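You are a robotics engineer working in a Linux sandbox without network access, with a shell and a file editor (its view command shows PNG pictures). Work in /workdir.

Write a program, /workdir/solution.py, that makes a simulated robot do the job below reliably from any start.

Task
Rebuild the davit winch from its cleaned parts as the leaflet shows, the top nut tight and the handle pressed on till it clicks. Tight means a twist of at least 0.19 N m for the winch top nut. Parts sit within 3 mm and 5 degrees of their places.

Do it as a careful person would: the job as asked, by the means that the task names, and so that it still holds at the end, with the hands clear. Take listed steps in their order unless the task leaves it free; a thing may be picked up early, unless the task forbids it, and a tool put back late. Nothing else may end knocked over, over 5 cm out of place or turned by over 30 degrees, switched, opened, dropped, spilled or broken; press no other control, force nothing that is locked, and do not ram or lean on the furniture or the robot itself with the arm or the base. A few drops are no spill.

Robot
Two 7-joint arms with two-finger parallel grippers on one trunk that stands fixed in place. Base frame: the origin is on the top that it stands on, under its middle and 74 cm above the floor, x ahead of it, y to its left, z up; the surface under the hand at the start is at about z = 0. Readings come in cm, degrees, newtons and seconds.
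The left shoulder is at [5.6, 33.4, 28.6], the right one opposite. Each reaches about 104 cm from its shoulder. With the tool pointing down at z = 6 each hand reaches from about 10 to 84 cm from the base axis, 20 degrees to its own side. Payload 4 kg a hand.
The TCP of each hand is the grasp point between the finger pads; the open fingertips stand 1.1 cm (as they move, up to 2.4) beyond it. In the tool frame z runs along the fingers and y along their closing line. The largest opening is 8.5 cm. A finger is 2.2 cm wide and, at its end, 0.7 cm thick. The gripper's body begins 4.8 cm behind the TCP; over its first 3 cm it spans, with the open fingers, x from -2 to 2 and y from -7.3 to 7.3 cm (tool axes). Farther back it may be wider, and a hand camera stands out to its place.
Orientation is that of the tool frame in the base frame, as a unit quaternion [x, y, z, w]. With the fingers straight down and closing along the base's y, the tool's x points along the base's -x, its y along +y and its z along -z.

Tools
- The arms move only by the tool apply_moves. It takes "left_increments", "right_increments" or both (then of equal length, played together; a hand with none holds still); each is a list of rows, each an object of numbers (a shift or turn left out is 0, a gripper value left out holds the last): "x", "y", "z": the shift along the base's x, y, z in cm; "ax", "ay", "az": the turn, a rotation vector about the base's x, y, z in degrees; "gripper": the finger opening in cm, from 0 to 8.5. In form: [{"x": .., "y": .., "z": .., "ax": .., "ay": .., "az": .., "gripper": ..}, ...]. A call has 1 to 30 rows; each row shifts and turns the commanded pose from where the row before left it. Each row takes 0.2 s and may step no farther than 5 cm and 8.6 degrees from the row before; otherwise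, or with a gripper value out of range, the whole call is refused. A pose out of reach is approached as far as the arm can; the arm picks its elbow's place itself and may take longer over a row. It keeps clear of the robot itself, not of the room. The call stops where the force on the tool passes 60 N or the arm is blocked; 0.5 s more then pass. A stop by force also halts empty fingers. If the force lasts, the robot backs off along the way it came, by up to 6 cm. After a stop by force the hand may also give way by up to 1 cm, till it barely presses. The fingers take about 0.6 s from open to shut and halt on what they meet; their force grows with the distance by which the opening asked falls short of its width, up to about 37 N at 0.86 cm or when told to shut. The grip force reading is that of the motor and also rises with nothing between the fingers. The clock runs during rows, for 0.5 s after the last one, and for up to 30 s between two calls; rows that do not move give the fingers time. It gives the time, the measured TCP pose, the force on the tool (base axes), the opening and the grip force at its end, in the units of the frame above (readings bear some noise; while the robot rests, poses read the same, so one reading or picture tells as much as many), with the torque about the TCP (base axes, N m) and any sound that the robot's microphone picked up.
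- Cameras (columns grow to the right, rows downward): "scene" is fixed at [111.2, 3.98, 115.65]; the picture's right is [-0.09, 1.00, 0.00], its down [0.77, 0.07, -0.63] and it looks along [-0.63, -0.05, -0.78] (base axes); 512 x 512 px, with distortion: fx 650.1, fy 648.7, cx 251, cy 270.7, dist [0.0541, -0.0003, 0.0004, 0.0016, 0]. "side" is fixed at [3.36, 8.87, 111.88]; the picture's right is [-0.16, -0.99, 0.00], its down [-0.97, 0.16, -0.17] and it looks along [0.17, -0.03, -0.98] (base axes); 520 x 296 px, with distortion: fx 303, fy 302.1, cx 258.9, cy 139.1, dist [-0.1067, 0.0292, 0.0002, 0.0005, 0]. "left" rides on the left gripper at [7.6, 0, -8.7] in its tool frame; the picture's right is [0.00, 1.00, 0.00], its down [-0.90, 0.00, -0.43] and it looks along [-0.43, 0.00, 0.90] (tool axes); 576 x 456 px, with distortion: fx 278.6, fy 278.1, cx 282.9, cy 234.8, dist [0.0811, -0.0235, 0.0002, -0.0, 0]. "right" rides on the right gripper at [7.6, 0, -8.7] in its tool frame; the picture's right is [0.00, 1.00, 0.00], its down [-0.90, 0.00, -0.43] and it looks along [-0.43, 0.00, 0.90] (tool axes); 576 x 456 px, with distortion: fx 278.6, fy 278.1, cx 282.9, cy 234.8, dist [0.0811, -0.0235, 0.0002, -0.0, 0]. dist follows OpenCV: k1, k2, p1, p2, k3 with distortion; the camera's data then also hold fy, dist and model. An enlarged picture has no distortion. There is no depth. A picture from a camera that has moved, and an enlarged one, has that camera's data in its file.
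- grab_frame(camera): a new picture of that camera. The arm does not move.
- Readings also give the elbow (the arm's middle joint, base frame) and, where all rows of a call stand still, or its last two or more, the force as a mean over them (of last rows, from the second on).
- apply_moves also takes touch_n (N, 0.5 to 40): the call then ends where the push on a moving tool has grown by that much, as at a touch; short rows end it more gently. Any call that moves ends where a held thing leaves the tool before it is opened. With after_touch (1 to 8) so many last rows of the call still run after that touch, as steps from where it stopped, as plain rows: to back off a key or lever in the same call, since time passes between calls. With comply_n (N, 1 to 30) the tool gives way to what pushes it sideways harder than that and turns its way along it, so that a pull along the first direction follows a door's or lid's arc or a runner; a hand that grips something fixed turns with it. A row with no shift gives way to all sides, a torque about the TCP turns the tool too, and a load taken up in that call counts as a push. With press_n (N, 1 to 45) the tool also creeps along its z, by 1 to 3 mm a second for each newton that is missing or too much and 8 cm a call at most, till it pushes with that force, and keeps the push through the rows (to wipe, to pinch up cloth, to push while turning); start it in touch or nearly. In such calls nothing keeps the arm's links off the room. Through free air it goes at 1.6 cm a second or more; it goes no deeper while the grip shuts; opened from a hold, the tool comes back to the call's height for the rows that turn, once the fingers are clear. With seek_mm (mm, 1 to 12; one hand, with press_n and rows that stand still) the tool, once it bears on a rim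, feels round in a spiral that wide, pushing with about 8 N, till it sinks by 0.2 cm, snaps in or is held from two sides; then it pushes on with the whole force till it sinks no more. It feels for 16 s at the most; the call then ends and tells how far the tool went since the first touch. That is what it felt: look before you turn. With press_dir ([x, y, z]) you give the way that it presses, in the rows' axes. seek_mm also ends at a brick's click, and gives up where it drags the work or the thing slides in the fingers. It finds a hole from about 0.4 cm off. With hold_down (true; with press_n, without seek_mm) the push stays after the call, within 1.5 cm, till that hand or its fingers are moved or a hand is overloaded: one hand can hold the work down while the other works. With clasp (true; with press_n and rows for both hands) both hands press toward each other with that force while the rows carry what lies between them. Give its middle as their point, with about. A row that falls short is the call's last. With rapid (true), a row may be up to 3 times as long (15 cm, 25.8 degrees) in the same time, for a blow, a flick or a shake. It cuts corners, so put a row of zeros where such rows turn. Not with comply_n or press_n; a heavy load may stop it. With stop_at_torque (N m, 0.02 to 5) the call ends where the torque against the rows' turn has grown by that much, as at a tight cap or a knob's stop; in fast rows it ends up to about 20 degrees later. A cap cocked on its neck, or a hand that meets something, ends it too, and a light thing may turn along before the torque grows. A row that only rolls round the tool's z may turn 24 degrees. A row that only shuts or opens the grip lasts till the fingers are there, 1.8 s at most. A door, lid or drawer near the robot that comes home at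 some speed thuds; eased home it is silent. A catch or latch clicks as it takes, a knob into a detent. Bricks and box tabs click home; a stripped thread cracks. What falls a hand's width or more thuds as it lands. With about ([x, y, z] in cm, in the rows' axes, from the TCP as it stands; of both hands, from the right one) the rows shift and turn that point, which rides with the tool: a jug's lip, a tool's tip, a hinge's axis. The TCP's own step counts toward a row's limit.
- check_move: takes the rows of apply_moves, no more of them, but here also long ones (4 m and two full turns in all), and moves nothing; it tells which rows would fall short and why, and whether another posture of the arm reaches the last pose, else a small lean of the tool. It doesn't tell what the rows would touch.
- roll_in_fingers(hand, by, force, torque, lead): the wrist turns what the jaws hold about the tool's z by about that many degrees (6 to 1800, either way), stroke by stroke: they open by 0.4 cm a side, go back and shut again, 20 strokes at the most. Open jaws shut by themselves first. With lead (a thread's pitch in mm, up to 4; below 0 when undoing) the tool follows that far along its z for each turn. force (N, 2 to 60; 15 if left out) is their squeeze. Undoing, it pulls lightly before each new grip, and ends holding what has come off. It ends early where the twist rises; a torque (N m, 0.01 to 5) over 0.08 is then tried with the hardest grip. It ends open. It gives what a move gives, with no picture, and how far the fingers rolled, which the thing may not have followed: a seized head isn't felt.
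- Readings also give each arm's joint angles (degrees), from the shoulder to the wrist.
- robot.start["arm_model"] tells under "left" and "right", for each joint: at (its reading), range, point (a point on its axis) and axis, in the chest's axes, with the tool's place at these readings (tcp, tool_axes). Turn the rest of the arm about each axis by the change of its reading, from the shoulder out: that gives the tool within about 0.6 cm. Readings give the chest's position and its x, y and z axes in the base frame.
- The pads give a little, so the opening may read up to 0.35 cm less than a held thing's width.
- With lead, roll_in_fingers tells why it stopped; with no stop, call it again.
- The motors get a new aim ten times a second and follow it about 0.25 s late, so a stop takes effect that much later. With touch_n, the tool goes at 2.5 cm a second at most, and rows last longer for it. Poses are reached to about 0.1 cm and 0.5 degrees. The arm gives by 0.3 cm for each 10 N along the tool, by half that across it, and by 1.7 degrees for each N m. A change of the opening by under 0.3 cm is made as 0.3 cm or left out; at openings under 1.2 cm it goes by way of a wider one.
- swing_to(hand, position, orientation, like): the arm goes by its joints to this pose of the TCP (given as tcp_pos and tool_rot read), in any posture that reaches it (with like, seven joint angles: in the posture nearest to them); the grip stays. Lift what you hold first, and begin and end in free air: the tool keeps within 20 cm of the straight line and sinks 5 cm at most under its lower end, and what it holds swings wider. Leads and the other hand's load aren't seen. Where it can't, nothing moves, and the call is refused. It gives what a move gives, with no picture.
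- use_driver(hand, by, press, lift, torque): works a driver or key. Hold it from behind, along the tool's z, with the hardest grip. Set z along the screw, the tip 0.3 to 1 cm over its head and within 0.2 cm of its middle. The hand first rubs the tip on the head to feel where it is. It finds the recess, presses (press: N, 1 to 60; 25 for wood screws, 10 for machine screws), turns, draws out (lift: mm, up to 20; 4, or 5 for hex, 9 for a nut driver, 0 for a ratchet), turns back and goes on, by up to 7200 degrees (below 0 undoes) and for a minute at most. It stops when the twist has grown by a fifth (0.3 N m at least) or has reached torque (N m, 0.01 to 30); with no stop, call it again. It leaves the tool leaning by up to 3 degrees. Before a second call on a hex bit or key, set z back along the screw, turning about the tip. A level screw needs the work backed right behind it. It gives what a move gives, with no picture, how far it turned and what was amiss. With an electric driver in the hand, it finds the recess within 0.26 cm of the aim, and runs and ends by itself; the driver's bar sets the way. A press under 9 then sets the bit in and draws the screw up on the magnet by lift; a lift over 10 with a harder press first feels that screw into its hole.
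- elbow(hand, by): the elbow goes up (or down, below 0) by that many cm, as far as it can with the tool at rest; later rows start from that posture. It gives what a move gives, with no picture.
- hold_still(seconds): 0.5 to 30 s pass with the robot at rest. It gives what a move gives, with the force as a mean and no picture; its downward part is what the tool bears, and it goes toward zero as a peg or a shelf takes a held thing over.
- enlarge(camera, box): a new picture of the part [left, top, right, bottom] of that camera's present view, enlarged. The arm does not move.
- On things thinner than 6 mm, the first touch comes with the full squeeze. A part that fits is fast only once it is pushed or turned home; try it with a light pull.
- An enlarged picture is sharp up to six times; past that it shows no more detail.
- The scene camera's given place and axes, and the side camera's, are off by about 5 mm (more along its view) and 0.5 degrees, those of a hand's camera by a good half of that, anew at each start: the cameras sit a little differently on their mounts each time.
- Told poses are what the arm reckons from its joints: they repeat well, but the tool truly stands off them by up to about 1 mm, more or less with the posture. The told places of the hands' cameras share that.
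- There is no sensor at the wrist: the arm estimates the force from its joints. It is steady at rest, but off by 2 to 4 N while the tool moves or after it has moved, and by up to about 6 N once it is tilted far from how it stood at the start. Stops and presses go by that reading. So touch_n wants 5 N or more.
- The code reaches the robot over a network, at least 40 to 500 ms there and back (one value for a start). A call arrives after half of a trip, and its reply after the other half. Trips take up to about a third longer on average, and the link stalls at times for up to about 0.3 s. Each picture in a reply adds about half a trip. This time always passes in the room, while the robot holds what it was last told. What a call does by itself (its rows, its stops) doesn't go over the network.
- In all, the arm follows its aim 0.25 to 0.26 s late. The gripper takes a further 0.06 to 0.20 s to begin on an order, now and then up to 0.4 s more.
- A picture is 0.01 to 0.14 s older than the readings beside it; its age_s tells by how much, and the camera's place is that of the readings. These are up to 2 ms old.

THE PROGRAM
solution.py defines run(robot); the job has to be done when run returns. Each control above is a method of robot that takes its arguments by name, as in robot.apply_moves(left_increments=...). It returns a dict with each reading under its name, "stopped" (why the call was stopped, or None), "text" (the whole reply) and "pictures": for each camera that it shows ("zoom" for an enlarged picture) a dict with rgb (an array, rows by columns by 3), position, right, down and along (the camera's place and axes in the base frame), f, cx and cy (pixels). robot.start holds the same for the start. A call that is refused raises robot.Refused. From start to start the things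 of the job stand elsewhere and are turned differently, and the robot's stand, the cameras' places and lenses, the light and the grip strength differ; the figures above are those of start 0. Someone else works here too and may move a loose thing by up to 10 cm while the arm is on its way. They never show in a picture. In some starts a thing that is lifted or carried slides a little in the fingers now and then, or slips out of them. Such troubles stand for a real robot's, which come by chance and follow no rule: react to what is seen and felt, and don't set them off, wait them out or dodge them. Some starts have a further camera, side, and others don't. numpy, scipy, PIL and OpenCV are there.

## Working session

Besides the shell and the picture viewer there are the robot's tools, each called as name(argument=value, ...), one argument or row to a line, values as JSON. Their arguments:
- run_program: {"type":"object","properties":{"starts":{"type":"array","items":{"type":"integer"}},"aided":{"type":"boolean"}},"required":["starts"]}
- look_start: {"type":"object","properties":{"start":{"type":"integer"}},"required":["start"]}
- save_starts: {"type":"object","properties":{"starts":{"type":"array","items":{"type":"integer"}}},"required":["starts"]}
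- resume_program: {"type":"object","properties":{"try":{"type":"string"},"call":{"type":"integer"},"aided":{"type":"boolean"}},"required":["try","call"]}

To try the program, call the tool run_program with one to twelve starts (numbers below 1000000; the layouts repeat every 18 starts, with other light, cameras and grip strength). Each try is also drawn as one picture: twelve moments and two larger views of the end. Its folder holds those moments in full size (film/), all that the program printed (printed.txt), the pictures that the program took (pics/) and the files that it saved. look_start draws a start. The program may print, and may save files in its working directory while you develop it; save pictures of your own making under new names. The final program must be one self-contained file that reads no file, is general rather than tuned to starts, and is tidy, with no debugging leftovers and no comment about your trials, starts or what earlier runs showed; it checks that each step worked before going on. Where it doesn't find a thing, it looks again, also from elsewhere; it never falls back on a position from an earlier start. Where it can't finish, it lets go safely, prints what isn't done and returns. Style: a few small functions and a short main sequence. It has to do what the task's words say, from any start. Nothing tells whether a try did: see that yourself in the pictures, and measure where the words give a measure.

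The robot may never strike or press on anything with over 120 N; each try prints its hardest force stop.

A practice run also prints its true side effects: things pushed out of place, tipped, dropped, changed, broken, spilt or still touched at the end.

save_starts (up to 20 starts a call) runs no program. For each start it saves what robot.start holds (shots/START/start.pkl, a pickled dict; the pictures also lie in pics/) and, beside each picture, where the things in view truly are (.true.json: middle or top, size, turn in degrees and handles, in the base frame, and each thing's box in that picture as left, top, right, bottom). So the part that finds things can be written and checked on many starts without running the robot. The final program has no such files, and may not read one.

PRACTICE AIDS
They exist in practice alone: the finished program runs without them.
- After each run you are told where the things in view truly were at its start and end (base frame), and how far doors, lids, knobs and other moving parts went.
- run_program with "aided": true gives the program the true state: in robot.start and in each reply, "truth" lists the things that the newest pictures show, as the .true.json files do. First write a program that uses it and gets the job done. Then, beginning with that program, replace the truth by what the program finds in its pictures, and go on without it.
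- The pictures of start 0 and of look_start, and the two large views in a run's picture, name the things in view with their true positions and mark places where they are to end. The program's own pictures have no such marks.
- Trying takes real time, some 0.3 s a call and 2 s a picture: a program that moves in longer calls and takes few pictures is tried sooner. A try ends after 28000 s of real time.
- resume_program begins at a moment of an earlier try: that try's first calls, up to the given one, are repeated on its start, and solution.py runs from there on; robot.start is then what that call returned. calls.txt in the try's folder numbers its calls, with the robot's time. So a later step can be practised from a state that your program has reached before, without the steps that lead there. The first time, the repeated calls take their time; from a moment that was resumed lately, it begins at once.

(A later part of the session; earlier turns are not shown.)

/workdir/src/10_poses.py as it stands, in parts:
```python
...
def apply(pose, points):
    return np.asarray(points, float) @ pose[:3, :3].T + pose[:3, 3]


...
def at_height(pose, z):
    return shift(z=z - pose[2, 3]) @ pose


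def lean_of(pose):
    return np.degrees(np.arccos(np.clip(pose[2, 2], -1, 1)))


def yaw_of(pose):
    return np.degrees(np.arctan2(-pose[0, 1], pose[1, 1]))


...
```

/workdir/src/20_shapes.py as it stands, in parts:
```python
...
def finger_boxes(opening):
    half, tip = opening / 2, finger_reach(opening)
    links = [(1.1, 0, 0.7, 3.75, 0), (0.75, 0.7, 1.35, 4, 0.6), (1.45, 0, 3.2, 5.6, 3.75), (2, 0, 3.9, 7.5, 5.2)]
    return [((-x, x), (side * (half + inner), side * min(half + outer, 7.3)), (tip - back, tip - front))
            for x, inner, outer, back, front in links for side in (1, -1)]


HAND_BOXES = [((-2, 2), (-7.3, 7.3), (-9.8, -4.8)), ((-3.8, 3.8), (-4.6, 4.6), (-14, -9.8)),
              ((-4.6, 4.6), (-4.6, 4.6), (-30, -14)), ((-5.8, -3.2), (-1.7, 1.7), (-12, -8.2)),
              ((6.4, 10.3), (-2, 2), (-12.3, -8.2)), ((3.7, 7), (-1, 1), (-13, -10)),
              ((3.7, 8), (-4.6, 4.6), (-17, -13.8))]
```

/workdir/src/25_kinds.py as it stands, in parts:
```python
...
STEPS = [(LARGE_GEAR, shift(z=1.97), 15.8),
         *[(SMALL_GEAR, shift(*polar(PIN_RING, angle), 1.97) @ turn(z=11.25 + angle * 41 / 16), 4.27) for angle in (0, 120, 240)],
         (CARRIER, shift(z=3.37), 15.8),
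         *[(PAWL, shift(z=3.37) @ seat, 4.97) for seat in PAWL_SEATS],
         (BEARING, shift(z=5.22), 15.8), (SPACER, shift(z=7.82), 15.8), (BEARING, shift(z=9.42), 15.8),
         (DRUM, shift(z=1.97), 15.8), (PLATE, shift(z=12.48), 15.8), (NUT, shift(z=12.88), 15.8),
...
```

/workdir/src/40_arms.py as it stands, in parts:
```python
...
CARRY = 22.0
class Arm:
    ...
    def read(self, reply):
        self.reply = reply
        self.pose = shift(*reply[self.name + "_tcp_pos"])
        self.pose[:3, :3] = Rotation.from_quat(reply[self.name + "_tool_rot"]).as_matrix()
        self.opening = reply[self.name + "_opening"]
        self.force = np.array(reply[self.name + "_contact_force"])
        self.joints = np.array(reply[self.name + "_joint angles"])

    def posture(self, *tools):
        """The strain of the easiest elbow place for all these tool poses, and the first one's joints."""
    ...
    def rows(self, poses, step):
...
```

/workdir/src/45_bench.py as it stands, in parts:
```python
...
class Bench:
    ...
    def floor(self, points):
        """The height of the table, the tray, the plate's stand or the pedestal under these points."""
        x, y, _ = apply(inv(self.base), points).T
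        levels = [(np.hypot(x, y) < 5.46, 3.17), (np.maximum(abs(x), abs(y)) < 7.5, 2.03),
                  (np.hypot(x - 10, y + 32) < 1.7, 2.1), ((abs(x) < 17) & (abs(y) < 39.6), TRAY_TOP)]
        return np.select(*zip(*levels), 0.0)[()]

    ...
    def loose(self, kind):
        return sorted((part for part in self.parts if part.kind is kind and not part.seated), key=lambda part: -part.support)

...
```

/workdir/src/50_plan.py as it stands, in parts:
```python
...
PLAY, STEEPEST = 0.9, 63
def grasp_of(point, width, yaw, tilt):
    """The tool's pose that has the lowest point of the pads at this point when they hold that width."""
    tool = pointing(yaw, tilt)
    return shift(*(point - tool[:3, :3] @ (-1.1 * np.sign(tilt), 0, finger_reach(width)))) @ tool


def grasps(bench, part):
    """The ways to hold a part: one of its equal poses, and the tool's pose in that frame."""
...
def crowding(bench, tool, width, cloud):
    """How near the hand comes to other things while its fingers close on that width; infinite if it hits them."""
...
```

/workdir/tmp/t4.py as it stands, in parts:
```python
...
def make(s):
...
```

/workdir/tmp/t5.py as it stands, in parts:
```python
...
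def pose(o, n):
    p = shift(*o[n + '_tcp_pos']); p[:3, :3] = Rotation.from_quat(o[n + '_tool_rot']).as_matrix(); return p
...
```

```bash
cd /workdir && cat src/60_handling.py dev/build.sh dev/rec.py dev/truth.py dev/t_exp.py dev/off.py tmp/t4.py
```

```text
# ---------------------------------------------------------------- handling

def pick_up(bench, way):
    """Look again at a part and lift it. Returns its pose in the hand and its goal, or None if it lies otherwise."""
    arm, part, kind = bench.use(way.arm), way.part, way.part.kind
    arm.rise()
    arm.grip(kind.width + PLAY)
    arm.travel(shift(z=6) @ way.pick, way.pick)
    arm.rest()
    seen = identify(bench, arm.look(part.middle, max(kind.shape.size) + 6), part.middle, [kind], part)
    if not seen:
        bench.parts.remove(part)
        return None
    part.pose, grasp = min(grasps(bench, seen), key=lambda option: norm(option[0] @ option[1] - way.pick))
    tool = part.pose @ grasp
    moved = difference(way.pick, tool)
    log('  moved', moved)  # DEV
    if norm(moved[:3]) > 0.4 or norm(moved[3:]) > 8:
        return None
    above = shift(*2.2 * (part.pose[:3, 2] if lean_of(part.pose) < 45 else np.array([0, 0, 1]))) @ tool
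    arm.settle(above)
    arm.move(tool, step=0.6, touch_n=9)
    if norm(difference(arm.pose, tool)[:3]) > 0.3:
        raise Trouble(f"the fingers met something at the {kind.name}")
    arm.load = part
    arm.grip(0)
    held = inv(arm.pose) @ part.pose
    if arm.opening > kind.width + 0.3:
        raise Trouble(f"the {kind.name} sits askew in the fingers")
    arm.move(above, step=1)
    arm.rise(max(CARRY, 19 - held[:3, 3] @ arm.pose[2, :3]))
    return held, way.place @ inv(grasp)


def let_go(arm, pose):
    """Open the fingers a little and lift them off the part, which now has that pose."""
    part, arm.load = arm.load, None
    part.pose = pose
    arm.grip(part.kind.width + PLAY)
    arm.move(shift(z=2.5) @ arm.pose, step=1)


def set_down(arm, held, goal):
    """Stand the held part on the tray."""
    tool = goal @ inv(held)
    arm.travel(shift(z=3) @ tool, tool)
    arm.move(shift(z=-0.3) @ tool, step=0.5, touch_n=7)
    let_go(arm, shift(*(arm.pose @ held)[:2, 3], TRAY_TOP) @ turn(z=yaw_of(goal)))


def measure_held(bench, arm, held):
    """Measure how the part sits in the hand. Returns that, and how far the pedestal seems shifted from here."""
    part, shape = arm.load, arm.load.kind.shape
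    arm.rest()
    part.pose = arm.pose @ held
    view = arm.look(apply(part.pose, (0, 0, shape.size[2] * 0.8)), 2 * shape.size[1] + 7)
    _, seen = sighting(view, part.kind, part.pose, (0.3, 0.3, 3, 5), 0.2)
    log_held(bench, view, part, seen)  # DEV
    if seen.support < 0.3:
        raise Trouble(f"the {part.kind.name} is not seen in the fingers")
    part.pose = seen.pose
    view.screens += [(other.kind.shape, other.pose) for other in bench.parts if other.seated or other is part]
    base = fit(view, PEDESTAL.shape, bench.base, (0.1, 0.02, 0.02, 0.3))
    log('  base', difference(bench.base, base), support(view, PEDESTAL.shape, base))  # DEV
    return inv(arm.pose) @ part.pose, base @ inv(bench.base)


def lower(bench, arm, held, goal, top, sink=0.2):
    """Lower the held part over the pin or shaft whose top is given, until it rests at the goal."""
    for _ in range(4):
        arm.travel(at_height(goal, top + 1.2) @ inv(held), goal @ inv(held))
        held, error = measure_held(bench, arm, held)
        tool = error @ goal @ inv(held)
        arm.settle(shift(z=top + 0.5 - goal[2, 3]) @ tool)
        arm.move(shift(z=-sink) @ tool, step=0.5, touch_n=14)
        log('  lowered', difference(tool, arm.pose))  # DEV
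        if arm.pose[2, 3] - tool[2, 3] < 0.25:
            return held
    raise Trouble(f"the {arm.load.kind.name} does not go on")


def mount(bench, arm, held, goal, top):
    part = arm.load
    if part.kind in (NUT, HANDLE):  # DEV
        return experiment(bench, arm, held, goal, top)  # DEV
    lower(bench, arm, held, goal, top, 0 if part.kind is PLATE else 0.2)
    let_go(arm, shift(z=-FALL.get(part.kind, 0)) @ goal)
    part.seated = True
    arm.move(shift(z=4) @ arm.pose)
    arm.rest()
    view = arm.look(part.middle, max(part.kind.shape.size) + 6)
    view.screens.append((PEDESTAL.shape, bench.base))
    _, seen = sighting(view, part.kind, part.pose, (0.2, 0.3, 2, 5), 0.15)
    log_held(bench, view, part, seen, 'RESULT')  # DEV


FALL = {PLATE: 0.4}


def recover(bench):
    """Free the working hand after a mishap."""
    arm = bench.arm
    part, arm.load = arm.load, None
    if part:
        bench.parts.remove(part)
        arm.grip(part.kind.width + PLAY)
    arm.rise()


def do_step(bench, kind, seat, top):
    """Bring a part of this kind to its seat, by way of a free place if need be."""
    near = bench.base[:3, 3]
    for attempt in range(10):
        try:
            survey(bench, [kind], near)
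            target = bench.base @ shift(z=FALL.get(kind, 0)) @ seat
            parts = bench.loose(kind)
            direct = [way for way in (plan(bench, part, [target]) for part in parts if lean_of(part.pose) < 45) if way]
            ways = direct or [way for way in (plan_aside(bench, part, target) for part in parts) if way]
            if not ways:
                raise Trouble(f"no {kind.name} is within reach")
            way = min(ways, key=lambda way: way.cost)
            near = way.part.middle
            log_plan(bench, way, direct)  # DEV
            taken = pick_up(bench, way)
            if taken and direct:
                return mount(bench, way.arm, *taken, TRAY_TOP + top)
            if taken:
                set_down(way.arm, *taken)
        except Trouble as trouble:
            log('TROUBLE', trouble, 'call', bench.robot.n)  # DEV
            recover(bench)
    raise Trouble(f"the {kind.name} could not be fitted")


def run(robot):
    robot = Rec(robot)  # DEV
    bench, done = Bench(robot), 0
    try:
        get_bearings(bench)
        survey(bench, SMALL_KINDS + BIG_KINDS, apply(bench.base, (0, 40, 0)))
        log_survey(bench)  # DEV
        for step in STEPS:
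            do_step(bench, *step)
            done += 1
    except Trouble as trouble:
        print(f"Stopped: {trouble}. Not fitted: {', '.join(step[0].name for step in STEPS[done:])}.")
    for arm in bench.arms:
        arm.park()
#!/bin/bash
cd /workdir
if [ $# -eq 0 ]; then cat src/*.py | grep -v '# DEV$' > solution.py; else cat src/*.py "$@" > solution.py; fi
python3 -m py_compile solution.py

# ---- development recorder
import pickle as _pk, time as _tm
class Rec:
    def __init__(s, robot):
        s._r, s.start, s.Refused, s.log = robot, robot.start, robot.Refused, []
        s.n = -1; s._f = open('rec.pkl', 'wb'); s._put('start', {}, robot.start)
    def _put(s, name, kw, out):
        o = dict(out); s.last = out; s.n += 1
        if 'pictures' in o:
            o['pictures'] = {k: dict(v, rgb=cv2.imencode('.png', v['rgb'])[1]) for k, v in o['pictures'].items()}
        _pk.dump((name, kw, o), s._f); s._f.flush()
    def __getattr__(s, name):
        def call(**kw):
            try: out = getattr(s._r, name)(**kw)
            except s.Refused as e:
                s._put(name, kw, {'refused': str(e)}); raise
            s._put(name, kw, out); return out
        return call

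# ---- development: logging against the true state
np.set_printoptions(precision=2, suppress=True, linewidth=200)
KINDS = {'large winch gear': LARGE_GEAR, 'small winch gear': SMALL_GEAR, 'gear carrier': CARRIER, 'winch pawl': PAWL, 'roller bearing': BEARING,
         'bearing spacer': SPACER, 'winch drum': DRUM, 'winch top plate': PLATE, 'winch top nut': NUT, 'winch handle': HANDLE, 'winch pedestal': PEDESTAL}
def part_of(t):
    k = KINDS[t['name']]
    yaw = 0 if not k.period else t['yaw'] + (90 if k in (CARRIER, PEDESTAL) else 0)
    return Part(k, shift(*t['centre']) @ turn(z=yaw) @ shift(*-k.shape.middle))
def fmt(x):
    if isinstance(x, (float, np.floating)): return f'{x:.2f}'
    if isinstance(x, tuple): return '(' + ' '.join(map(fmt, x)) + ')'
    return str(x)
def log(*a):
    with open('log.txt', 'a') as f: print(*map(fmt, a), file=f)
def truth_near(bench, point, kind=None):
    ts = [t for t in bench.robot.last.get('truth', []) if t['name'] in KINDS and (kind is None or KINDS[t['name']] is kind)]
    return min(ts, key=lambda t: norm(np.subtract(t['centre'], point))) if ts else None
def versus(bench, part, kind=None):
    t = truth_near(bench, part.middle, kind)
    return t and f"true {KINDS[t['name']].name} off {part.middle - t['centre']} tilt {t['tilt']} yaw {t['yaw']}"
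def log_found(bench, view, point, flat, leaning, part):
    if part is None: return log('  found nothing', point)
    log('  found' if part.support > SURE else '  reject', bench.robot.n, part.kind.name, part.support, part.middle, 'lean', round(lean_of(part.pose)), 'yaw', round(yaw_of(part.pose)), versus(bench, part),
        '|', *[f'{p.kind.name[:7]}{"L" if lean_of(p.pose) > 45 else ""}:{e:.1f}/{p.support:.2f}' for e, p in flat], 'lean', max(e for e, p in leaning))
def log_held(bench, view, part, seen, what='  held'):
    log(what, bench.robot.n, part.kind.name, seen.support, difference(part.pose, seen.pose), versus(bench, seen, part.kind))
def log_plan(bench, way, direct):
    log('PLAN', 'direct' if direct else 'aside', way.part.kind.name, way.arm.name, way.cost, way.part.middle, 'tilt', round(180 - lean_of(way.pick)), 'yaw', round(yaw_of(way.pick)), round(yaw_of(way.place)), way.place[:3, 3], 'call', bench.robot.n, 't', way.arm.reply['t'])
def log_survey(bench):
    log('SURVEY', len(bench.parts), 'lacks', [k.name for k in SMALL_KINDS + BIG_KINDS if bench.lacks(k)], 'call', bench.robot.n)
def experiment(bench, arm, held, goal, top):
    part = arm.load; robot = bench.robot
    arm.travel(at_height(goal, top + 1.2) @ inv(held), goal @ inv(held))
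    held, error = measure_held(bench, arm, held)
    tool = error @ goal @ inv(held)
    arm.settle(shift(z=top + 0.5 - goal[2, 3]) @ tool)
    log('EXP before touch', robot.n)
    arm.move(shift(z=-0.2) @ tool, step=0.3, touch_n=8)
    log('EXP touch', robot.n, difference(tool, arm.pose), arm.reply['text'])
    if part.kind is NUT:
        for k in range(4):
            arm.read(robot.roll_in_fingers(hand=arm.name, by=1440, lead=1.75, torque=0.25))
            log('EXP roll', robot.n, difference(tool, arm.pose), arm.reply['text'])
            arm.look(goal[:3, 3], 8); log(truth_near(bench, goal[:3, 3], NUT))
    else:
        arm.move(shift(z=-1.5) @ tool, step=0.3, touch_n=40)
        log('EXP press', robot.n, difference(tool, arm.pose), arm.reply['text'])
    let_go(arm, goal); part.seated = True
    arm.move(shift(z=4) @ arm.pose); arm.look(goal[:3, 3], 12); log(truth_near(bench, goal[:3, 3], part.kind))
# offline harness: load the sources and a recording
import glob, pickle, sys, time, types
exec(''.join(open(f).read() for f in sorted(glob.glob('/workdir/src/*.py'))))
def stream(path):
    out = []
    with open(path, 'rb') as f:
        while True:
            try: name, kw, o = pickle.load(f)
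            except EOFError: return out
            for p in o.get('pictures', {}).values(): p['rgb'] = cv2.imdecode(p['rgb'], 1)
            out.append((name, kw, o))
def load(folder):
    log = stream(glob.glob(f'/workdir/runs/{folder}*/rec.pkl')[0])
    robot = types.SimpleNamespace(start=log[0][2])
    arms = {n: Arm(robot, n) for n in ('left', 'right')}
    views = []
    for i, (name, kw, o) in enumerate(log):
        if 'left_tcp_pos' in o:
            for a in arms.values(): a.read(o)
        if name == 'enlarge' and 'pictures' in o and kw['camera'] in arms:
            v = View(arms[kw['camera']], o['pictures']['zoom']); v.rgb = o['pictures']['zoom']['rgb']; v.truth = o.get('truth', []); v.n = i
            views.append(v)
    return log, arms, views
def draw(view, items, scale=1, crop=None):
    im = cv2.resize(view.rgb, None, fx=scale, fy=scale, interpolation=cv2.INTER_CUBIC)
    for shape, pose, *label in items:
        p = visible_edges(view, shape, pose)[0]
        if not len(p): continue
        px = (view.project(apply(pose, p)) + .5) * scale - .5
        for u, v in px: cv2.circle(im, (int(round(u)), int(round(v))), 0, (0, 255, 0), -1)
        if label: cv2.putText(im, label[0], (int(px[:, 0].min()), int(px[:, 1].min()) - 2), 0, .4, (255, 255, 0), 1)
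    return im
def sheet(ims, cols, out='/workdir/tmp/a.png', rot=False):
    h, w = max(i.shape[0] for i in ims), max(i.shape[1] for i in ims)
    S = np.zeros((h * -(-len(ims) // cols), w * cols, 3), np.uint8)
    for k, i in enumerate(ims): S[k // cols * h:k // cols * h + i.shape[0], k % cols * w:k % cols * w + i.shape[1]] = i
    cv2.imwrite(out, S[..., ::-1])
np.set_printoptions(precision=3, suppress=True, linewidth=170)
exec(open('/workdir/dev/off.py').read()); exec(open('/workdir/dev/truth.py').read())
sys.path.insert(0, '/workdir/tmp'); from tr import truth
LEAF = {0: .1, 1: -.4, 5: -12.2, 6: -2.1, 12: -4.7, 17: -6.7}
def make(s):
    robot = types.SimpleNamespace(start=pickle.load(open(f'/workdir/shots/{s}/start.pkl', 'rb')))
    b = Bench(robot); T = truth(s)
    for t in T:
        if t['name'] not in KINDS or 'pedestal' in t['name']: continue
        p = part_of(t)
        if t['tilt'] == 90: p.pose = shift(*t['centre']) @ turn(z=t['yaw']) @ p.kind.lying[0] @ shift(*-p.kind.shape.middle)
        b.parts.append(p)
    ped = [t['centre'][:2] for t in T if 'pedestal' in t['name']] + [np.add(t['centre'][:2], (-10, 32)) for t in T if 'plate' in t['name']]
    b.base = shift(*ped[0], 1.2); b.fixtures.append((LEAFLET, shift(ped[0][0] + 18.55, LEAF.get(s, -3), 0) @ turn(y=27)))
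    return b
for s in map(int, sys.argv[1:]):
    b = make(s); out = []; t = time.time()
    for kind, seat, top in STEPS:
        target = b.base @ shift(z=FALL.get(kind, 0)) @ seat
        for k in range(3):
            parts = b.loose(kind)
            direct = [w for w in (plan(b, p, [target]) for p in parts if lean_of(p.pose) < 45) if w]
            ways = direct or [w for w in (plan_aside(b, p, target) for p in parts) if w]
            if not ways: p = parts[0]; out.append(f'{kind.name[:7]} NONE@{p.middle[0]:.0f},{p.middle[1]:.0f}'); break
            w = min(ways, key=lambda w: w.cost); p = w.part; b.arm = w.arm
            if w.cost > 4.5 or not direct: out.append(f'{kind.name[:7]} {"" if direct else "ASIDE"} {w.arm.name[0]} t{180 - lean_of(w.pick):.0f} c{w.cost:.1f}')
            if direct: break
            st, g = min(grasps(b, p), key=lambda o: norm(o[0] @ o[1] - w.pick)); goal = w.place @ inv(g)
            p.pose = shift(*goal[:2, 3], 1.2) @ turn(z=yaw_of(goal))
        p.pose, p.seated = b.base @ seat, True
    print(s, round(time.time() - t), '|'.join(out), flush=True)
```

```bash
cd /workdir && cat > tmp/t9.py <<'EOF'
import sys
args = sys.argv[1:]; sys.argv = sys.argv[:1]
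exec(open('/workdir/tmp/t4.py').read())
b = make(int(args[0]))
kind, seat, top = STEPS[int(args[1])]
for k, s_, t_ in STEPS[:int(args[1])]:
    p = b.loose(k)[0]; p.pose, p.seated = b.base @ s_, True
part = b.loose(kind)[0]
cloud = b.cloud(part)
def gaps_of(tool, width, cloud):
    spans = np.sort([*finger_boxes(width), *finger_boxes(width + PLAY), *HAND_BOXES], axis=2)
    corners = apply(tool, [corner for span in spans for corner in product(*span)])
    heights = (corners[:, 2] - b.floor(corners)).reshape(-1, 8).min(1)
    near = apply(inv(tool), cloud)[:, None]
    outside = np.maximum(spans[..., 0] - near, near - spans[..., 1]).clip(0)
    g = np.sqrt((outside ** 2).sum(2).min(0))
    return g, heights
print(b.base[:3,3])
for tilt in (38, 45, 52, 56, 60, 63):
    for yaw in range(0, 360, 30):
        tool = b.base @ seat @ grasp_of(kind.grip, kind.width, yaw, tilt)
        g, h = gaps_of(tool, kind.width, cloud)
        print(tilt, yaw, 'fing %.2f(%d) hand %.2f(%d) floor %.2f(%d)' % (g[:16].min(), g[:16].argmin(), g[16:].min(), g[16:].argmin(), h.min(), h.argmin()), [round(a.posture(tool, at_height(tool, CARRY))[0], 1) for a in b.arms])
EOF
python3 tmp/t9.py 3 0
```

```text
[35.6  1.4  1.2]
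38 0 fing 0.00(0) hand 0.00(4) floor 0.25(0) [np.float64(0.4), np.float64(0.4)]
38 30 fing 0.00(2) hand 0.00(4) floor 0.25(0) [np.float64(0.0), np.float64(2.6)]
38 60 fing 0.00(0) hand 0.00(4) floor 0.25(0) [np.float64(0.0), np.float64(inf)]
38 90 fing 0.00(3) hand 0.00(4) floor 0.25(0) [np.float64(0.6), np.float64(0.8)]
38 120 fing 0.00(0) hand 0.00(4) floor 0.25(0) [np.float64(inf), np.float64(0.0)]
38 150 fing 0.00(2) hand 0.00(4) floor 0.25(0) [np.float64(inf), np.float64(0.0)]
38 180 fing 0.00(0) hand 0.00(4) floor 0.25(0) [np.float64(0.6), np.float64(0.2)]
38 210 fing 0.00(3) hand 0.00(4) floor 0.25(0) [np.float64(0.0), np.float64(0.8)]
38 240 fing 0.00(0) hand 0.00(4) floor 0.25(0) [np.float64(0.0), np.float64(1.2)]
38 270 fing 0.00(2) hand 0.00(4) floor 0.25(0) [np.float64(0.5), np.float64(0.4)]
38 300 fing 0.00(0) hand 0.00(4) floor 0.25(0) [np.float64(2.1), np.float64(0.0)]
38 330 fing 0.00(3) hand 0.00(4) floor 0.25(0) [np.float64(1.8), np.float64(0.0)]
45 0 fing 0.00(0) hand 0.50(4) floor 0.25(0) [np.float64(0.8), np.float64(0.9)]
45 30 fing 0.00(2) hand 0.48(4) floor 0.25(0) [np.float64(0.1), np.float64(inf)]
45 60 fing 0.00(0) hand 0.48(4) floor 0.25(0) [np.float64(0.1), np.float64(inf)]
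45 90 fing 0.00(3) hand 0.47(4) floor 0.25(0) [np.float64(1.3), np.float64(1.6)]
45 120 fing 0.00(0) hand 0.48(4) floor 0.25(0) [np.float64(inf), np.float64(0.1)]
45 150 fing 0.00(2) hand 0.48(4) floor 0.25(0) [np.float64(inf), np.float64(0.0)]
45 180 fing 0.00(0) hand 0.47(4) floor 0.25(0) [np.float64(1.3), np.float64(0.9)]
45 210 fing 0.00(3) hand 0.48(4) floor 0.25(0) [np.float64(0.1), np.float64(inf)]
45 240 fing 0.00(0) hand 0.48(4) floor 0.25(0) [np.float64(0.1), np.float64(inf)]
45 270 fing 0.00(2) hand 0.47(4) floor 0.25(0) [np.float64(1.0), np.float64(0.8)]
45 300 fing 0.00(0) hand 0.48(4) floor 0.25(0) [np.float64(inf), np.float64(0.1)]
45 330 fing 0.00(3) hand 0.48(4) floor 0.25(0) [np.float64(inf), np.float64(0.0)]
52 0 fing 0.00(1) hand 1.69(4) floor 0.25(0) [np.float64(1.5), np.float64(1.7)]
52 30 fing 0.00(2) hand 1.67(4) floor 0.25(0) [np.float64(0.1), np.float64(inf)]
52 60 fing 0.00(0) hand 1.67(4) floor 0.25(0) [np.float64(0.2), np.float64(inf)]
52 90 fing 0.00(3) hand 1.66(4) floor 0.25(0) [np.float64(1.5), np.float64(inf)]
52 120 fing 0.00(8) hand 1.67(4) floor 0.25(0) [np.float64(inf), np.float64(0.3)]
52 150 fing 0.00(2) hand 1.67(4) floor 0.25(0) [np.float64(inf), np.float64(0.1)]
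52 180 fing 0.00(0) hand 1.66(4) floor 0.25(0) [np.float64(1.4), np.float64(1.3)]
52 210 fing 0.00(3) hand 1.67(4) floor 0.25(0) [np.float64(0.1), np.float64(inf)]
52 240 fing 0.00(1) hand 1.67(4) floor 0.25(0) [np.float64(0.2), np.float64(inf)]
52 270 fing 0.00(2) hand 1.00(2) floor 0.25(0) [np.float64(1.9), np.float64(1.4)]
52 300 fing 0.00(0) hand 0.78(2) floor 0.25(0) [np.float64(inf), np.float64(0.2)]
52 330 fing 0.00(3) hand 1.68(4) floor 0.25(0) [np.float64(inf), np.float64(0.1)]
56 0 fing 0.06(0) hand 2.42(4) floor 0.25(0) [np.float64(2.1), np.float64(inf)]
56 30 fing 0.00(1) hand 2.41(4) floor 0.25(0) [np.float64(0.2), np.float64(inf)]
56 60 fing 0.00(0) hand 2.41(4) floor 0.25(0) [np.float64(0.3), np.float64(inf)]
56 90 fing 0.00(0) hand 2.40(4) floor 0.25(0) [np.float64(1.3), np.float64(inf)]
56 120 fing 0.10(1) hand 2.40(4) floor 0.25(0) [np.float64(inf), np.float64(0.4)]
56 150 fing 0.00(2) hand 2.40(4) floor 0.25(0) [np.float64(inf), np.float64(0.1)]
56 180 fing 0.00(0) hand 1.97(2) floor 0.25(0) [np.float64(1.7), np.float64(1.6)]
56 210 fing 0.00(0) hand 2.41(4) floor 0.25(0) [np.float64(0.2), np.float64(inf)]
56 240 fing 0.06(0) hand 2.41(4) floor 0.25(0) [np.float64(0.2), np.float64(inf)]
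56 270 fing 0.00(1) hand 0.08(2) floor 0.25(0) [np.float64(inf), np.float64(1.3)]
56 300 fing 0.00(0) hand 0.00(2) floor 0.25(0) [np.float64(inf), np.float64(0.2)]
56 330 fing 0.00(0) hand 2.42(4) floor 0.25(0) [np.float64(inf), np.float64(0.2)]
60 0 fing 0.15(0) hand 2.19(3) floor 0.25(0) [np.float64(inf), np.float64(inf)]
60 30 fing 0.00(1) hand 1.82(2) floor 0.25(0) [np.float64(0.2), np.float64(inf)]
60 60 fing 0.00(0) hand 2.96(3) floor 0.25(0) [np.float64(0.3), inf]
60 90 fing 0.00(0) hand 3.18(0) floor 0.25(0) [np.float64(2.0), np.float64(inf)]
60 120 fing 0.22(1) hand 2.94(0) floor 0.25(0) [np.float64(inf), np.float64(0.5)]
60 150 fing 0.00(1) hand 2.96(3) floor 0.25(0) [np.float64(inf), np.float64(0.2)]
60 180 fing 0.00(0) hand 1.06(2) floor 0.25(0) [np.float64(1.9), np.float64(1.7)]
60 210 fing 0.00(0) hand 2.96(3) floor 0.25(0) [np.float64(0.3), np.float64(inf)]
60 240 fing 0.18(0) hand 2.96(3) floor 0.25(0) [np.float64(0.3), np.float64(inf)]
60 270 fing 0.00(1) hand 0.00(2) floor 0.25(0) [np.float64(inf), np.float64(1.1)]
60 300 fing 0.00(0) hand 0.00(2) floor 0.25(0) [np.float64(inf), np.float64(0.3)]
60 330 fing 0.00(0) hand 2.96(3) floor 0.25(0) [np.float64(inf), np.float64(0.2)]
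63 0 fing 0.26(0) hand 1.68(3) floor 0.25(0) [np.float64(inf), np.float64(inf)]
63 30 fing 0.00(1) hand 0.68(2) floor 0.25(0) [np.float64(0.3), inf]
63 60 fing 0.00(0) hand 2.49(3) floor 0.25(0) [np.float64(0.3), inf]
63 90 fing 0.00(0) hand 2.91(0) floor 0.25(0) [np.float64(2.1), np.float64(inf)]
63 120 fing 0.31(1) hand 2.49(3) floor 0.25(0) [np.float64(inf), np.float64(0.6)]
63 150 fing 0.00(1) hand 2.49(3) floor 0.25(0) [np.float64(inf), np.float64(0.2)]
63 180 fing 0.00(0) hand 0.29(2) floor 0.25(0) [np.float64(inf), np.float64(1.6)]
63 210 fing 0.00(0) hand 2.49(3) floor 0.25(0) [np.float64(0.3), np.float64(inf)]
63 240 fing 0.29(0) hand 2.49(3) floor 0.25(0) [np.float64(0.4), np.float64(inf)]
63 270 fing 0.00(1) hand 0.00(2) floor 0.25(0) [np.float64(inf), np.float64(2.0)]
63 300 fing 0.00(0) hand 0.00(2) floor 0.25(0) [np.float64(inf), np.float64(0.3)]
63 330 fing 0.00(0) hand 2.49(3) floor 0.25(0) [np.float64(inf), np.float64(0.3)]
```

```bash
cd /workdir && cat dev/t_phys.py | head -90; ls runs; cat runs/010_start3/printed.txt | head -80
```

```text
def log(*a):
    with open('log.txt', 'a') as f: print(*[np.round(x, 2) if isinstance(x, (np.ndarray, float)) else x for x in a], file=f)
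np.set_printoptions(precision=2, suppress=True, linewidth=170)
PTS = np.array([(6,0,1),(-6,0,1),(0,6,1),(0,-6,1),(0,0,15)])
def calib(bench, arm):
    bench.use(arm); views = []; c = bench.pedestal.pose[:3, 3] + (0, 0, 5)
    for yaw, tilt in ((90, 30), (180, 0), (270, 0)):
        arm.travel(viewpoint(c, 29, yaw * arm.side, tilt, 22)); views.append(arm.look(c, 21))
    poses = []
    for v in views:
        pose = fit(v, PEDESTAL.shape, search(v, PEDESTAL.shape, np.eye(4), 90, 1)[0][1], [1,1,1,2,2,3], 0.3)
        poses.append(max((pose @ turn(z=90*k) for k in range(4)), key=lambda p: support(v, PEDESTAL.shape, p)))
    pixels = [v.project(apply(p, PTS)) for v, p in zip(views, poses)]
    def misses(x):
        arm.mount = nudge(np.eye(4), x[:6])
        bench.pedestal.pose = shift(x[6], x[7], TRAY_TOP) @ turn(z=x[8])
        return np.r_[np.ravel([v.project(apply(bench.pedestal.pose, PTS)) - px for v, px in zip(views, pixels)]), x[:6]]
    x = least_squares(misses, np.r_[np.zeros(6), poses[0][:2,3], yaw_of(poses[0])]).x; misses(x); log('calib', x)
def state(arm):
    r = arm.reply
    return f"t{r['t']:.0f} stop={r['stopped']} z{arm.pose[2,3]:.2f} F{np.round(arm.force,1)} op{arm.opening:.2f} {r['text'].split('sound')[-1][:60] if 'sound' in r['text'] else ''}"
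def true_of(view_reply, part):
    ts = [t for t in view_reply.get('truth', []) if KINDS.get(t['name']) is part.kind]
    return min(ts, key=lambda t: norm(np.subtract(t['centre'], part.middle))) if ts else None
def look(bench, arm, point, width):
    v = arm.look(point, width); v.reply = bench.robot.last; return v
def pick(bench, arm, part, grasp):
    kind = part.kind
    for k in range(3):
        tool = part.pose @ grasp
        arm.travel(shift(z=5 + (2 if kind is DRUM else 0)) @ tool, tool, opening=kind.width + PLAY)
        v = look(bench, arm, part.middle, max(kind.shape.size) + 5)
        t = true_of(v.reply, part)
        if t is None or norm(np.subtract(t['centre'], part.middle)) < 0.4: break
        part.pose = part_of(t).pose; log('moved', t['centre'])
    new = fit(v, kind.shape, part.pose, [1, 1, .05, .3, .3, 0.01 if kind.period == 15 else 10], 0.25)
    log('pick', kind.name, difference(part.pose, new), support(v, kind.shape, new))
    part.pose = new; tool = part.pose @ grasp
    arm.move(shift(z=2.5) @ tool); arm.move(tool, step=0.6, touch_n=8); log('  down', state(arm))
    arm.grip(0); log('  grip', state(arm), arm.reply[arm.name + '_grasp_force'])
    held = inv(arm.pose) @ part.pose
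    arm.move(shift(z=3) @ tool, step=1.5); log('  lift', state(arm))
    return held
def place(bench, arm, part, held, target, top, sink=0.15):
    kind = part.kind
    hover = at_height(target, top + TRAY_TOP + 1.2)
    arm.move(at_height(arm.aim, max(CARRY, (hover @ inv(held))[2, 3])))
    arm.travel(hover @ inv(held), target @ inv(held))
    v = look(bench, arm, (arm.pose @ held)[:3, 3] + (0, 0, kind.shape.size[2] / 2), 13)
    guess = arm.pose @ held
    part.pose = fit(v, kind.shape, guess, [.3, .3, .1, 3, 3, 0.01 if kind.period == 15 else 5], 0.2)
    v.screens.append((kind.shape, part.pose))
    ped = fit(v, PEDESTAL.shape, bench.pedestal.pose, [.2, .2, .02, .02, .02, .3], 0.15)
    t = true_of(v.reply, part); v.screens.pop()
    log('  hover', difference(guess, part.pose), support(v, kind.shape, part.pose), 'truth', t and np.subtract(t['centre'], part.middle), t and t['tilt'], 'ped', difference(bench.pedestal.pose, ped))
    held = inv(arm.pose) @ part.pose
    target = ped @ inv(bench.pedestal.pose) @ target
    tool = target @ inv(held)
    arm.move(at_height(target, top + TRAY_TOP + 0.5) @ inv(held))
    arm.move(shift(z=-sink) @ tool, step=0.5, touch_n=10); log('  seat', state(arm), 'above', arm.pose[2, 3] - tool[2, 3])
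    part.pose, part.seated = target, True
    return tool
def release(bench, arm, part):
    arm.grip(part.kind.width + PLAY); log('  open', state(arm))
    arm.move(at_height(arm.aim, max(CARRY, arm.aim[2, 3] + 5))); log('  up', state(arm))
    v = look(bench, arm, part.middle, 13); t = true_of(v.reply, part)
    log('  result', t and (np.subtract(t['centre'], part.middle), t['tilt'], t['yaw'], t['foot_top_z']), support(v, part.kind.shape, part.pose))
def run(robot):
    robot = Rec(robot); bench = Bench(robot); fill(bench, robot.start['truth'])
    for arm in bench.arms[::-1]: calib(bench, arm)
    for kind, seat, top in STEPS[:-2]:
        fall = shift(z=0.4 if kind is PLATE else 0)
        res = [(plan(bench, p, targets_of(bench, kind, fall @ seat)), bench.cost, p) for p in bench.parts if p.kind is kind and not p.seated]
        r, cost, part = min(res, key=lambda x: x[1])
        if r is None: log('no plan', kind.name); continue
        arm, grasp, target = r
        log('plan', kind.name, arm.name, np.degrees(np.arccos(-grasp[2,2])), yaw_of(part.pose @ grasp), yaw_of(target @ grasp), 'call', robot.n)
        bench.use(arm)
        held = pick(bench, arm, part, grasp)
        place(bench, arm, part, held, target, top, 0 if kind is PLATE else 0.15)
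        part.pose = inv(fall) @ part.pose
        release(bench, arm, part)
002_start0
003_start0
004_start0
005_start0
006_start0
007_start0
008_start0
009_start18
009_start19
009_start20
010_start13
010_start3
Traceback (most recent call last):
  File "solution.py", line 810, in run
    place(bench, arm, part, held, target, top, 0 if kind is PLATE else 0.15)
    ~~~~~^^^^^^^^^^^^^^^^^^^^^^^^^^^^^^^^^^^^^^^^^^^^^^^^^^^^^^^^^^^^^^^^^^^
  File "solution.py", line 778, in place
    arm.travel(hover @ inv(held), target @ inv(held))
    ~~~~~~~~~~^^^^^^^^^^^^^^^^^^^^^^^^^^^^^^^^^^^^^^^
  File "solution.py", line 564, in travel
    raise Trouble("the arm cannot swing there") from None
<run_path>.Trouble: the arm cannot swing there
```

```bash
cd /workdir && cat > tmp/t10.py <<'EOF'
import sys
args = sys.argv[1:]; sys.argv = sys.argv[:1]
exec(open('/workdir/tmp/t4.py').read())
def gaps_of(b, tool, width, cloud):
    spans = np.sort([*finger_boxes(width), *finger_boxes(width + PLAY), *HAND_BOXES], axis=2)
    corners = apply(tool, [corner for span in spans for corner in product(*span)])
    heights = (corners[:, 2] - b.floor(corners)).reshape(-1, 8).min(1)
    near = apply(inv(tool), cloud)[:, None]
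    outside = np.maximum(spans[..., 0] - near, near - spans[..., 1]).clip(0)
    g = np.sqrt((outside ** 2).sum(2).min(0))
    return g, heights
for s in map(int, args):
    b = make(s)
    for part in b.parts:
        kind = part.kind; cloud = b.cloud(part); ok = 0; rows = []
        for start, grasp in grasps(b, part):
            tool = start @ grasp
            own = apply(inv(grasp), kind.shape.cloud); own = apply(tool, own[abs(own[:, 1]) > kind.width / 2 + 0.25])
            c = crowding(b, tool, kind.width, np.vstack([cloud, own]))
            ps = [a.posture(tool, at_height(tool, CARRY))[0] for a in b.arms]
            ok += c < np.inf and min(ps) < np.inf
            if ok: break
            g, h = gaps_of(b, tool, kind.width, cloud)
            rows.append('   yaw %4.0f tilt %2.0f fing %.2f(%d) hand %.2f(%d) floor %.2f(%d) own %d ' % (yaw_of(tool), 180 - lean_of(tool), g[:16].min(), g[:16].argmin(), g[16:].min(), g[16:].argmin(), h.min(), h.argmin(), len(own)) + str(np.round(ps, 1)))
        if not ok:
            print(s, kind.name, part.middle, 'rel', part.middle - b.base[:3, 3], 'lean', round(lean_of(part.pose)), 'yaw', round(yaw_of(part.pose)), 'foot z', part.pose[2, 3].round(2))
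            print('\n'.join(rows[:10:1 if len(rows) < 5 else 5]))
EOF
python3 tmp/t10.py 0 1 2 3 4 5 6 7 8 9 10 11 12 13 15 16 17
```

```text
0 pawl [30.  28.1  1.7] rel [-5.6 36.7  0.5] lean 90 yaw 124 foot z 1.8
   yaw  -56 tilt 10 fing 0.00(8) hand 5.65(0) floor 0.15(0) own 0 [inf inf]
   yaw  124 tilt 10 fing 0.00(1) hand 5.45(0) floor 0.15(1) own 0 [0.3 0. ]
0 pawl [45.1 -1.4  1.9] rel [9.5 7.2 0.7] lean 0 yaw -6 foot z 1.2
   yaw   84 tilt  0 fing 0.00(0) hand 3.55(6) floor -0.58(0) own 0 [0. 0.]
   yaw  -96 tilt  0 fing 0.00(1) hand 4.79(1) floor -0.58(1) own 0 [0. 0.]
1 pawl [16.2 40.2  0.7] rel [-19.4  33.8  -0.5] lean 0 yaw 20 foot z 0.0
   yaw  110 tilt  0 fing 0.00(1) hand 0.14(0) floor -0.88(9) own 0 [inf inf]
   yaw  -70 tilt  0 fing 0.00(0) hand 0.14(0) floor -0.88(8) own 0 [inf inf]
1 pawl [16.3 30.6  0.7] rel [-19.3  24.2  -0.5] lean 0 yaw 140 foot z 0.0
   yaw -130 tilt  0 fing 0.00(0) hand 0.00(0) floor -0.88(8) own 0 [inf  0.]
   yaw   50 tilt  0 fing 0.00(1) hand 0.00(0) floor -0.88(9) own 0 [inf 0.1]
2 pawl [15.9 23.3  0.7] rel [-19.7  31.9  -0.5] lean 0 yaw 147 foot z 0.0
   yaw -123 tilt  0 fing 0.00(2) hand 1.37(0) floor -0.28(10) own 0 [inf  0.]
   yaw   57 tilt  0 fing 0.00(3) hand 1.37(0) floor -0.28(11) own 0 [inf 0.1]
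3 pawl [17.  21.4  0.7] rel [-18.6  20.   -0.5] lean 0 yaw -118 foot z 0.0
   yaw  -28 tilt  0 fing 0.00(0) hand 0.75(4) floor -0.95(0) own 0 [inf  0.]
   yaw  152 tilt  0 fing 0.00(1) hand 4.82(0) floor -0.95(1) own 0 [inf  0.]
4 pawl [15.7 38.   0.5] rel [-19.9  36.6  -0.7] lean 90 yaw -158 foot z 0.6
   yaw   22 tilt 10 fing 0.71(11) hand 0.00(1) floor 0.15(0) own 0 [inf inf]
   yaw -158 tilt 10 fing 0.00(8) hand 2.53(3) floor 0.15(1) own 0 [inf inf]
4 pawl [20.2 26.6  1.9] rel [-15.4  25.2   0.7] lean 0 yaw 47 foot z 1.2
   yaw  137 tilt  0 fing 0.00(0) hand 4.60(3) floor 0.25(0) own 0 [inf  0.]
   yaw  -43 tilt  0 fing 0.00(1) hand 0.49(4) floor 0.25(0) own 0 [inf  0.]
5 top nut [ 30.5 -35.6   1.8] rel [ -0.1 -27.    0.6] lean 0 yaw 0 foot z 1.2
   yaw   -0 tilt  0 fing 2.76(14) hand 3.39(4) floor 0.30(0) own 0 [inf inf]
   yaw   75 tilt  0 fing 3.15(14) hand 2.62(0) floor 0.30(0) own 0 [inf inf]
6 pawl [16.9  4.2  0.7] rel [-18.7   2.8  -0.5] lean 0 yaw -55 foot z 0.0
   yaw   35 tilt  0 fing 0.00(1) hand 2.32(4) floor -0.95(1) own 0 [0.3 0. ]
   yaw -145 tilt  0 fing 0.00(0) hand 5.62(0) floor -0.95(0) own 0 [0.3 0. ]
6 pawl [33.6 29.7  1.9] rel [-2.  28.3  0.7] lean 0 yaw 30 foot z 1.2
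   yaw  120 tilt  0 fing 0.00(2) hand 6.02(0) floor 0.25(0) own 0 [0.8 1.8]
   yaw  -60 tilt  0 fing 0.00(3) hand 6.02(0) floor 0.25(0) own 0 [0.8 1.8]
7 pawl [16.1 -1.6  0.5] rel [-19.5  -3.   -0.7] lean 90 yaw -12 foot z 0.6
   yaw  168 tilt 10 fing 0.00(1) hand 5.25(0) floor 0.15(0) own 0 [0.  0.1]
   yaw  -12 tilt 10 fing 1.19(8) hand 0.00(4) floor 0.15(1) own 0 [0.1 0.1]
7 pawl [26.6 38.1  1.9] rel [-9.  36.7  0.7] lean 0 yaw 148 foot z 1.2
   yaw -122 tilt  0 fing 0.00(1) hand 6.02(0) floor 0.25(0) own 0 [inf inf]
   yaw   58 tilt  0 fing 0.00(0) hand 6.02(0) floor 0.25(0) own 0 [inf inf]
8 pawl [-1.  32.5  0.7] rel [-36.6  31.1  -0.5] lean 0 yaw 21 foot z 0.0
   yaw  111 tilt  0 fing 0.00(3) hand 0.00(0) floor 0.25(0) own 0 [inf 0.6]
   yaw  -69 tilt  0 fing 0.00(2) hand 0.00(0) floor 0.25(0) own 0 [inf  0.]
9 pawl [17.  25.1  0.7] rel [-18.6  18.7  -0.5] lean 0 yaw 69 foot z 0.0
   yaw  159 tilt  0 fing 0.00(1) hand 2.53(3) floor -0.95(1) own 0 [inf  0.]
   yaw  -21 tilt  0 fing 0.00(0) hand 0.00(4) floor -0.95(0) own 0 [inf  0.]
10 small gear [16.4 40.   0.7] rel [-19.2  33.6  -0.5] lean 0 yaw 154 foot z 0.0
   yaw  154 tilt  0 fing 0.00(9) hand 0.56(0) floor 0.25(0) own 0 [inf inf]
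   yaw  176 tilt  0 fing 0.56(9) hand 1.19(2) floor 0.25(0) own 0 [inf inf]
10 pawl [16.7 19.   0.7] rel [-18.9  12.6  -0.5] lean 0 yaw -125 foot z 0.0
   yaw  -35 tilt  0 fing 0.00(0) hand 2.30(4) floor -0.95(0) own 0 [inf  0.]
   yaw  145 tilt  0 fing 0.00(1) hand 5.62(0) floor -0.95(1) own 0 [inf  0.]
10 pawl [19.5 39.2  2.2] rel [-16.1  32.8   1. ] lean 0 yaw -147 foot z 1.5
   yaw  -57 tilt  0 fing 0.00(1) hand 2.40(0) floor 0.55(0) own 0 [inf inf]
   yaw  123 tilt  0 fing 0.00(0) hand 2.40(0) floor 0.55(0) own 0 [inf inf]
10 top nut [ 55.  -27.2   0.6] rel [ 19.4 -33.6  -0.6] lean 0 yaw 0 foot z 0.0
   yaw   -0 tilt  0 fing 0.00(4) hand 0.82(0) floor 0.30(0) own 0 [inf 0.3]
   yaw   75 tilt  0 fing 0.00(0) hand 0.70(1) floor -0.90(0) own 0 [inf  0.]
12 pawl [37.1 10.7  1.7] rel [1.5 9.3 0.5] lean 90 yaw -172 foot z 1.8
   yaw    8 tilt 10 fing 0.00(1) hand 0.50(0) floor -0.68(1) own 0 [0.1 0. ]
   yaw -172 tilt 10 fing 0.00(0) hand 1.86(0) floor -0.62(8) own 0 [0. 0.]
13 pawl [15.8 19.5  1.9] rel [-14.8  23.1   0.7] lean 0 yaw -145 foot z 1.2
   yaw  -55 tilt  0 fing 0.00(1) hand 1.40(4) floor 0.25(0) own 0 [inf  0.]
   yaw  125 tilt  0 fing 0.00(0) hand 5.90(3) floor 0.25(0) own 0 [inf  0.]
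15 pawl [19.2 36.9  2.2] rel [-16.4  35.5   1. ] lean 0 yaw -148 foot z 1.5
   yaw  -58 tilt  0 fing 0.00(1) hand 1.20(0) floor 0.55(0) own 0 [inf inf]
   yaw  122 tilt  0 fing 0.00(0) hand 1.20(0) floor 0.55(0) own 0 [inf inf]
16 pawl [43.6 -6.3  1.9] rel [ 8.  -7.7  0.7] lean 0 yaw 96 foot z 1.2
   yaw -174 tilt  0 fing 0.00(1) hand 0.97(0) floor -0.58(1) own 0 [0. 0.]
   yaw    6 tilt  0 fing 0.00(0) hand 0.97(0) floor -0.58(0) own 0 [0.  0.1]
```

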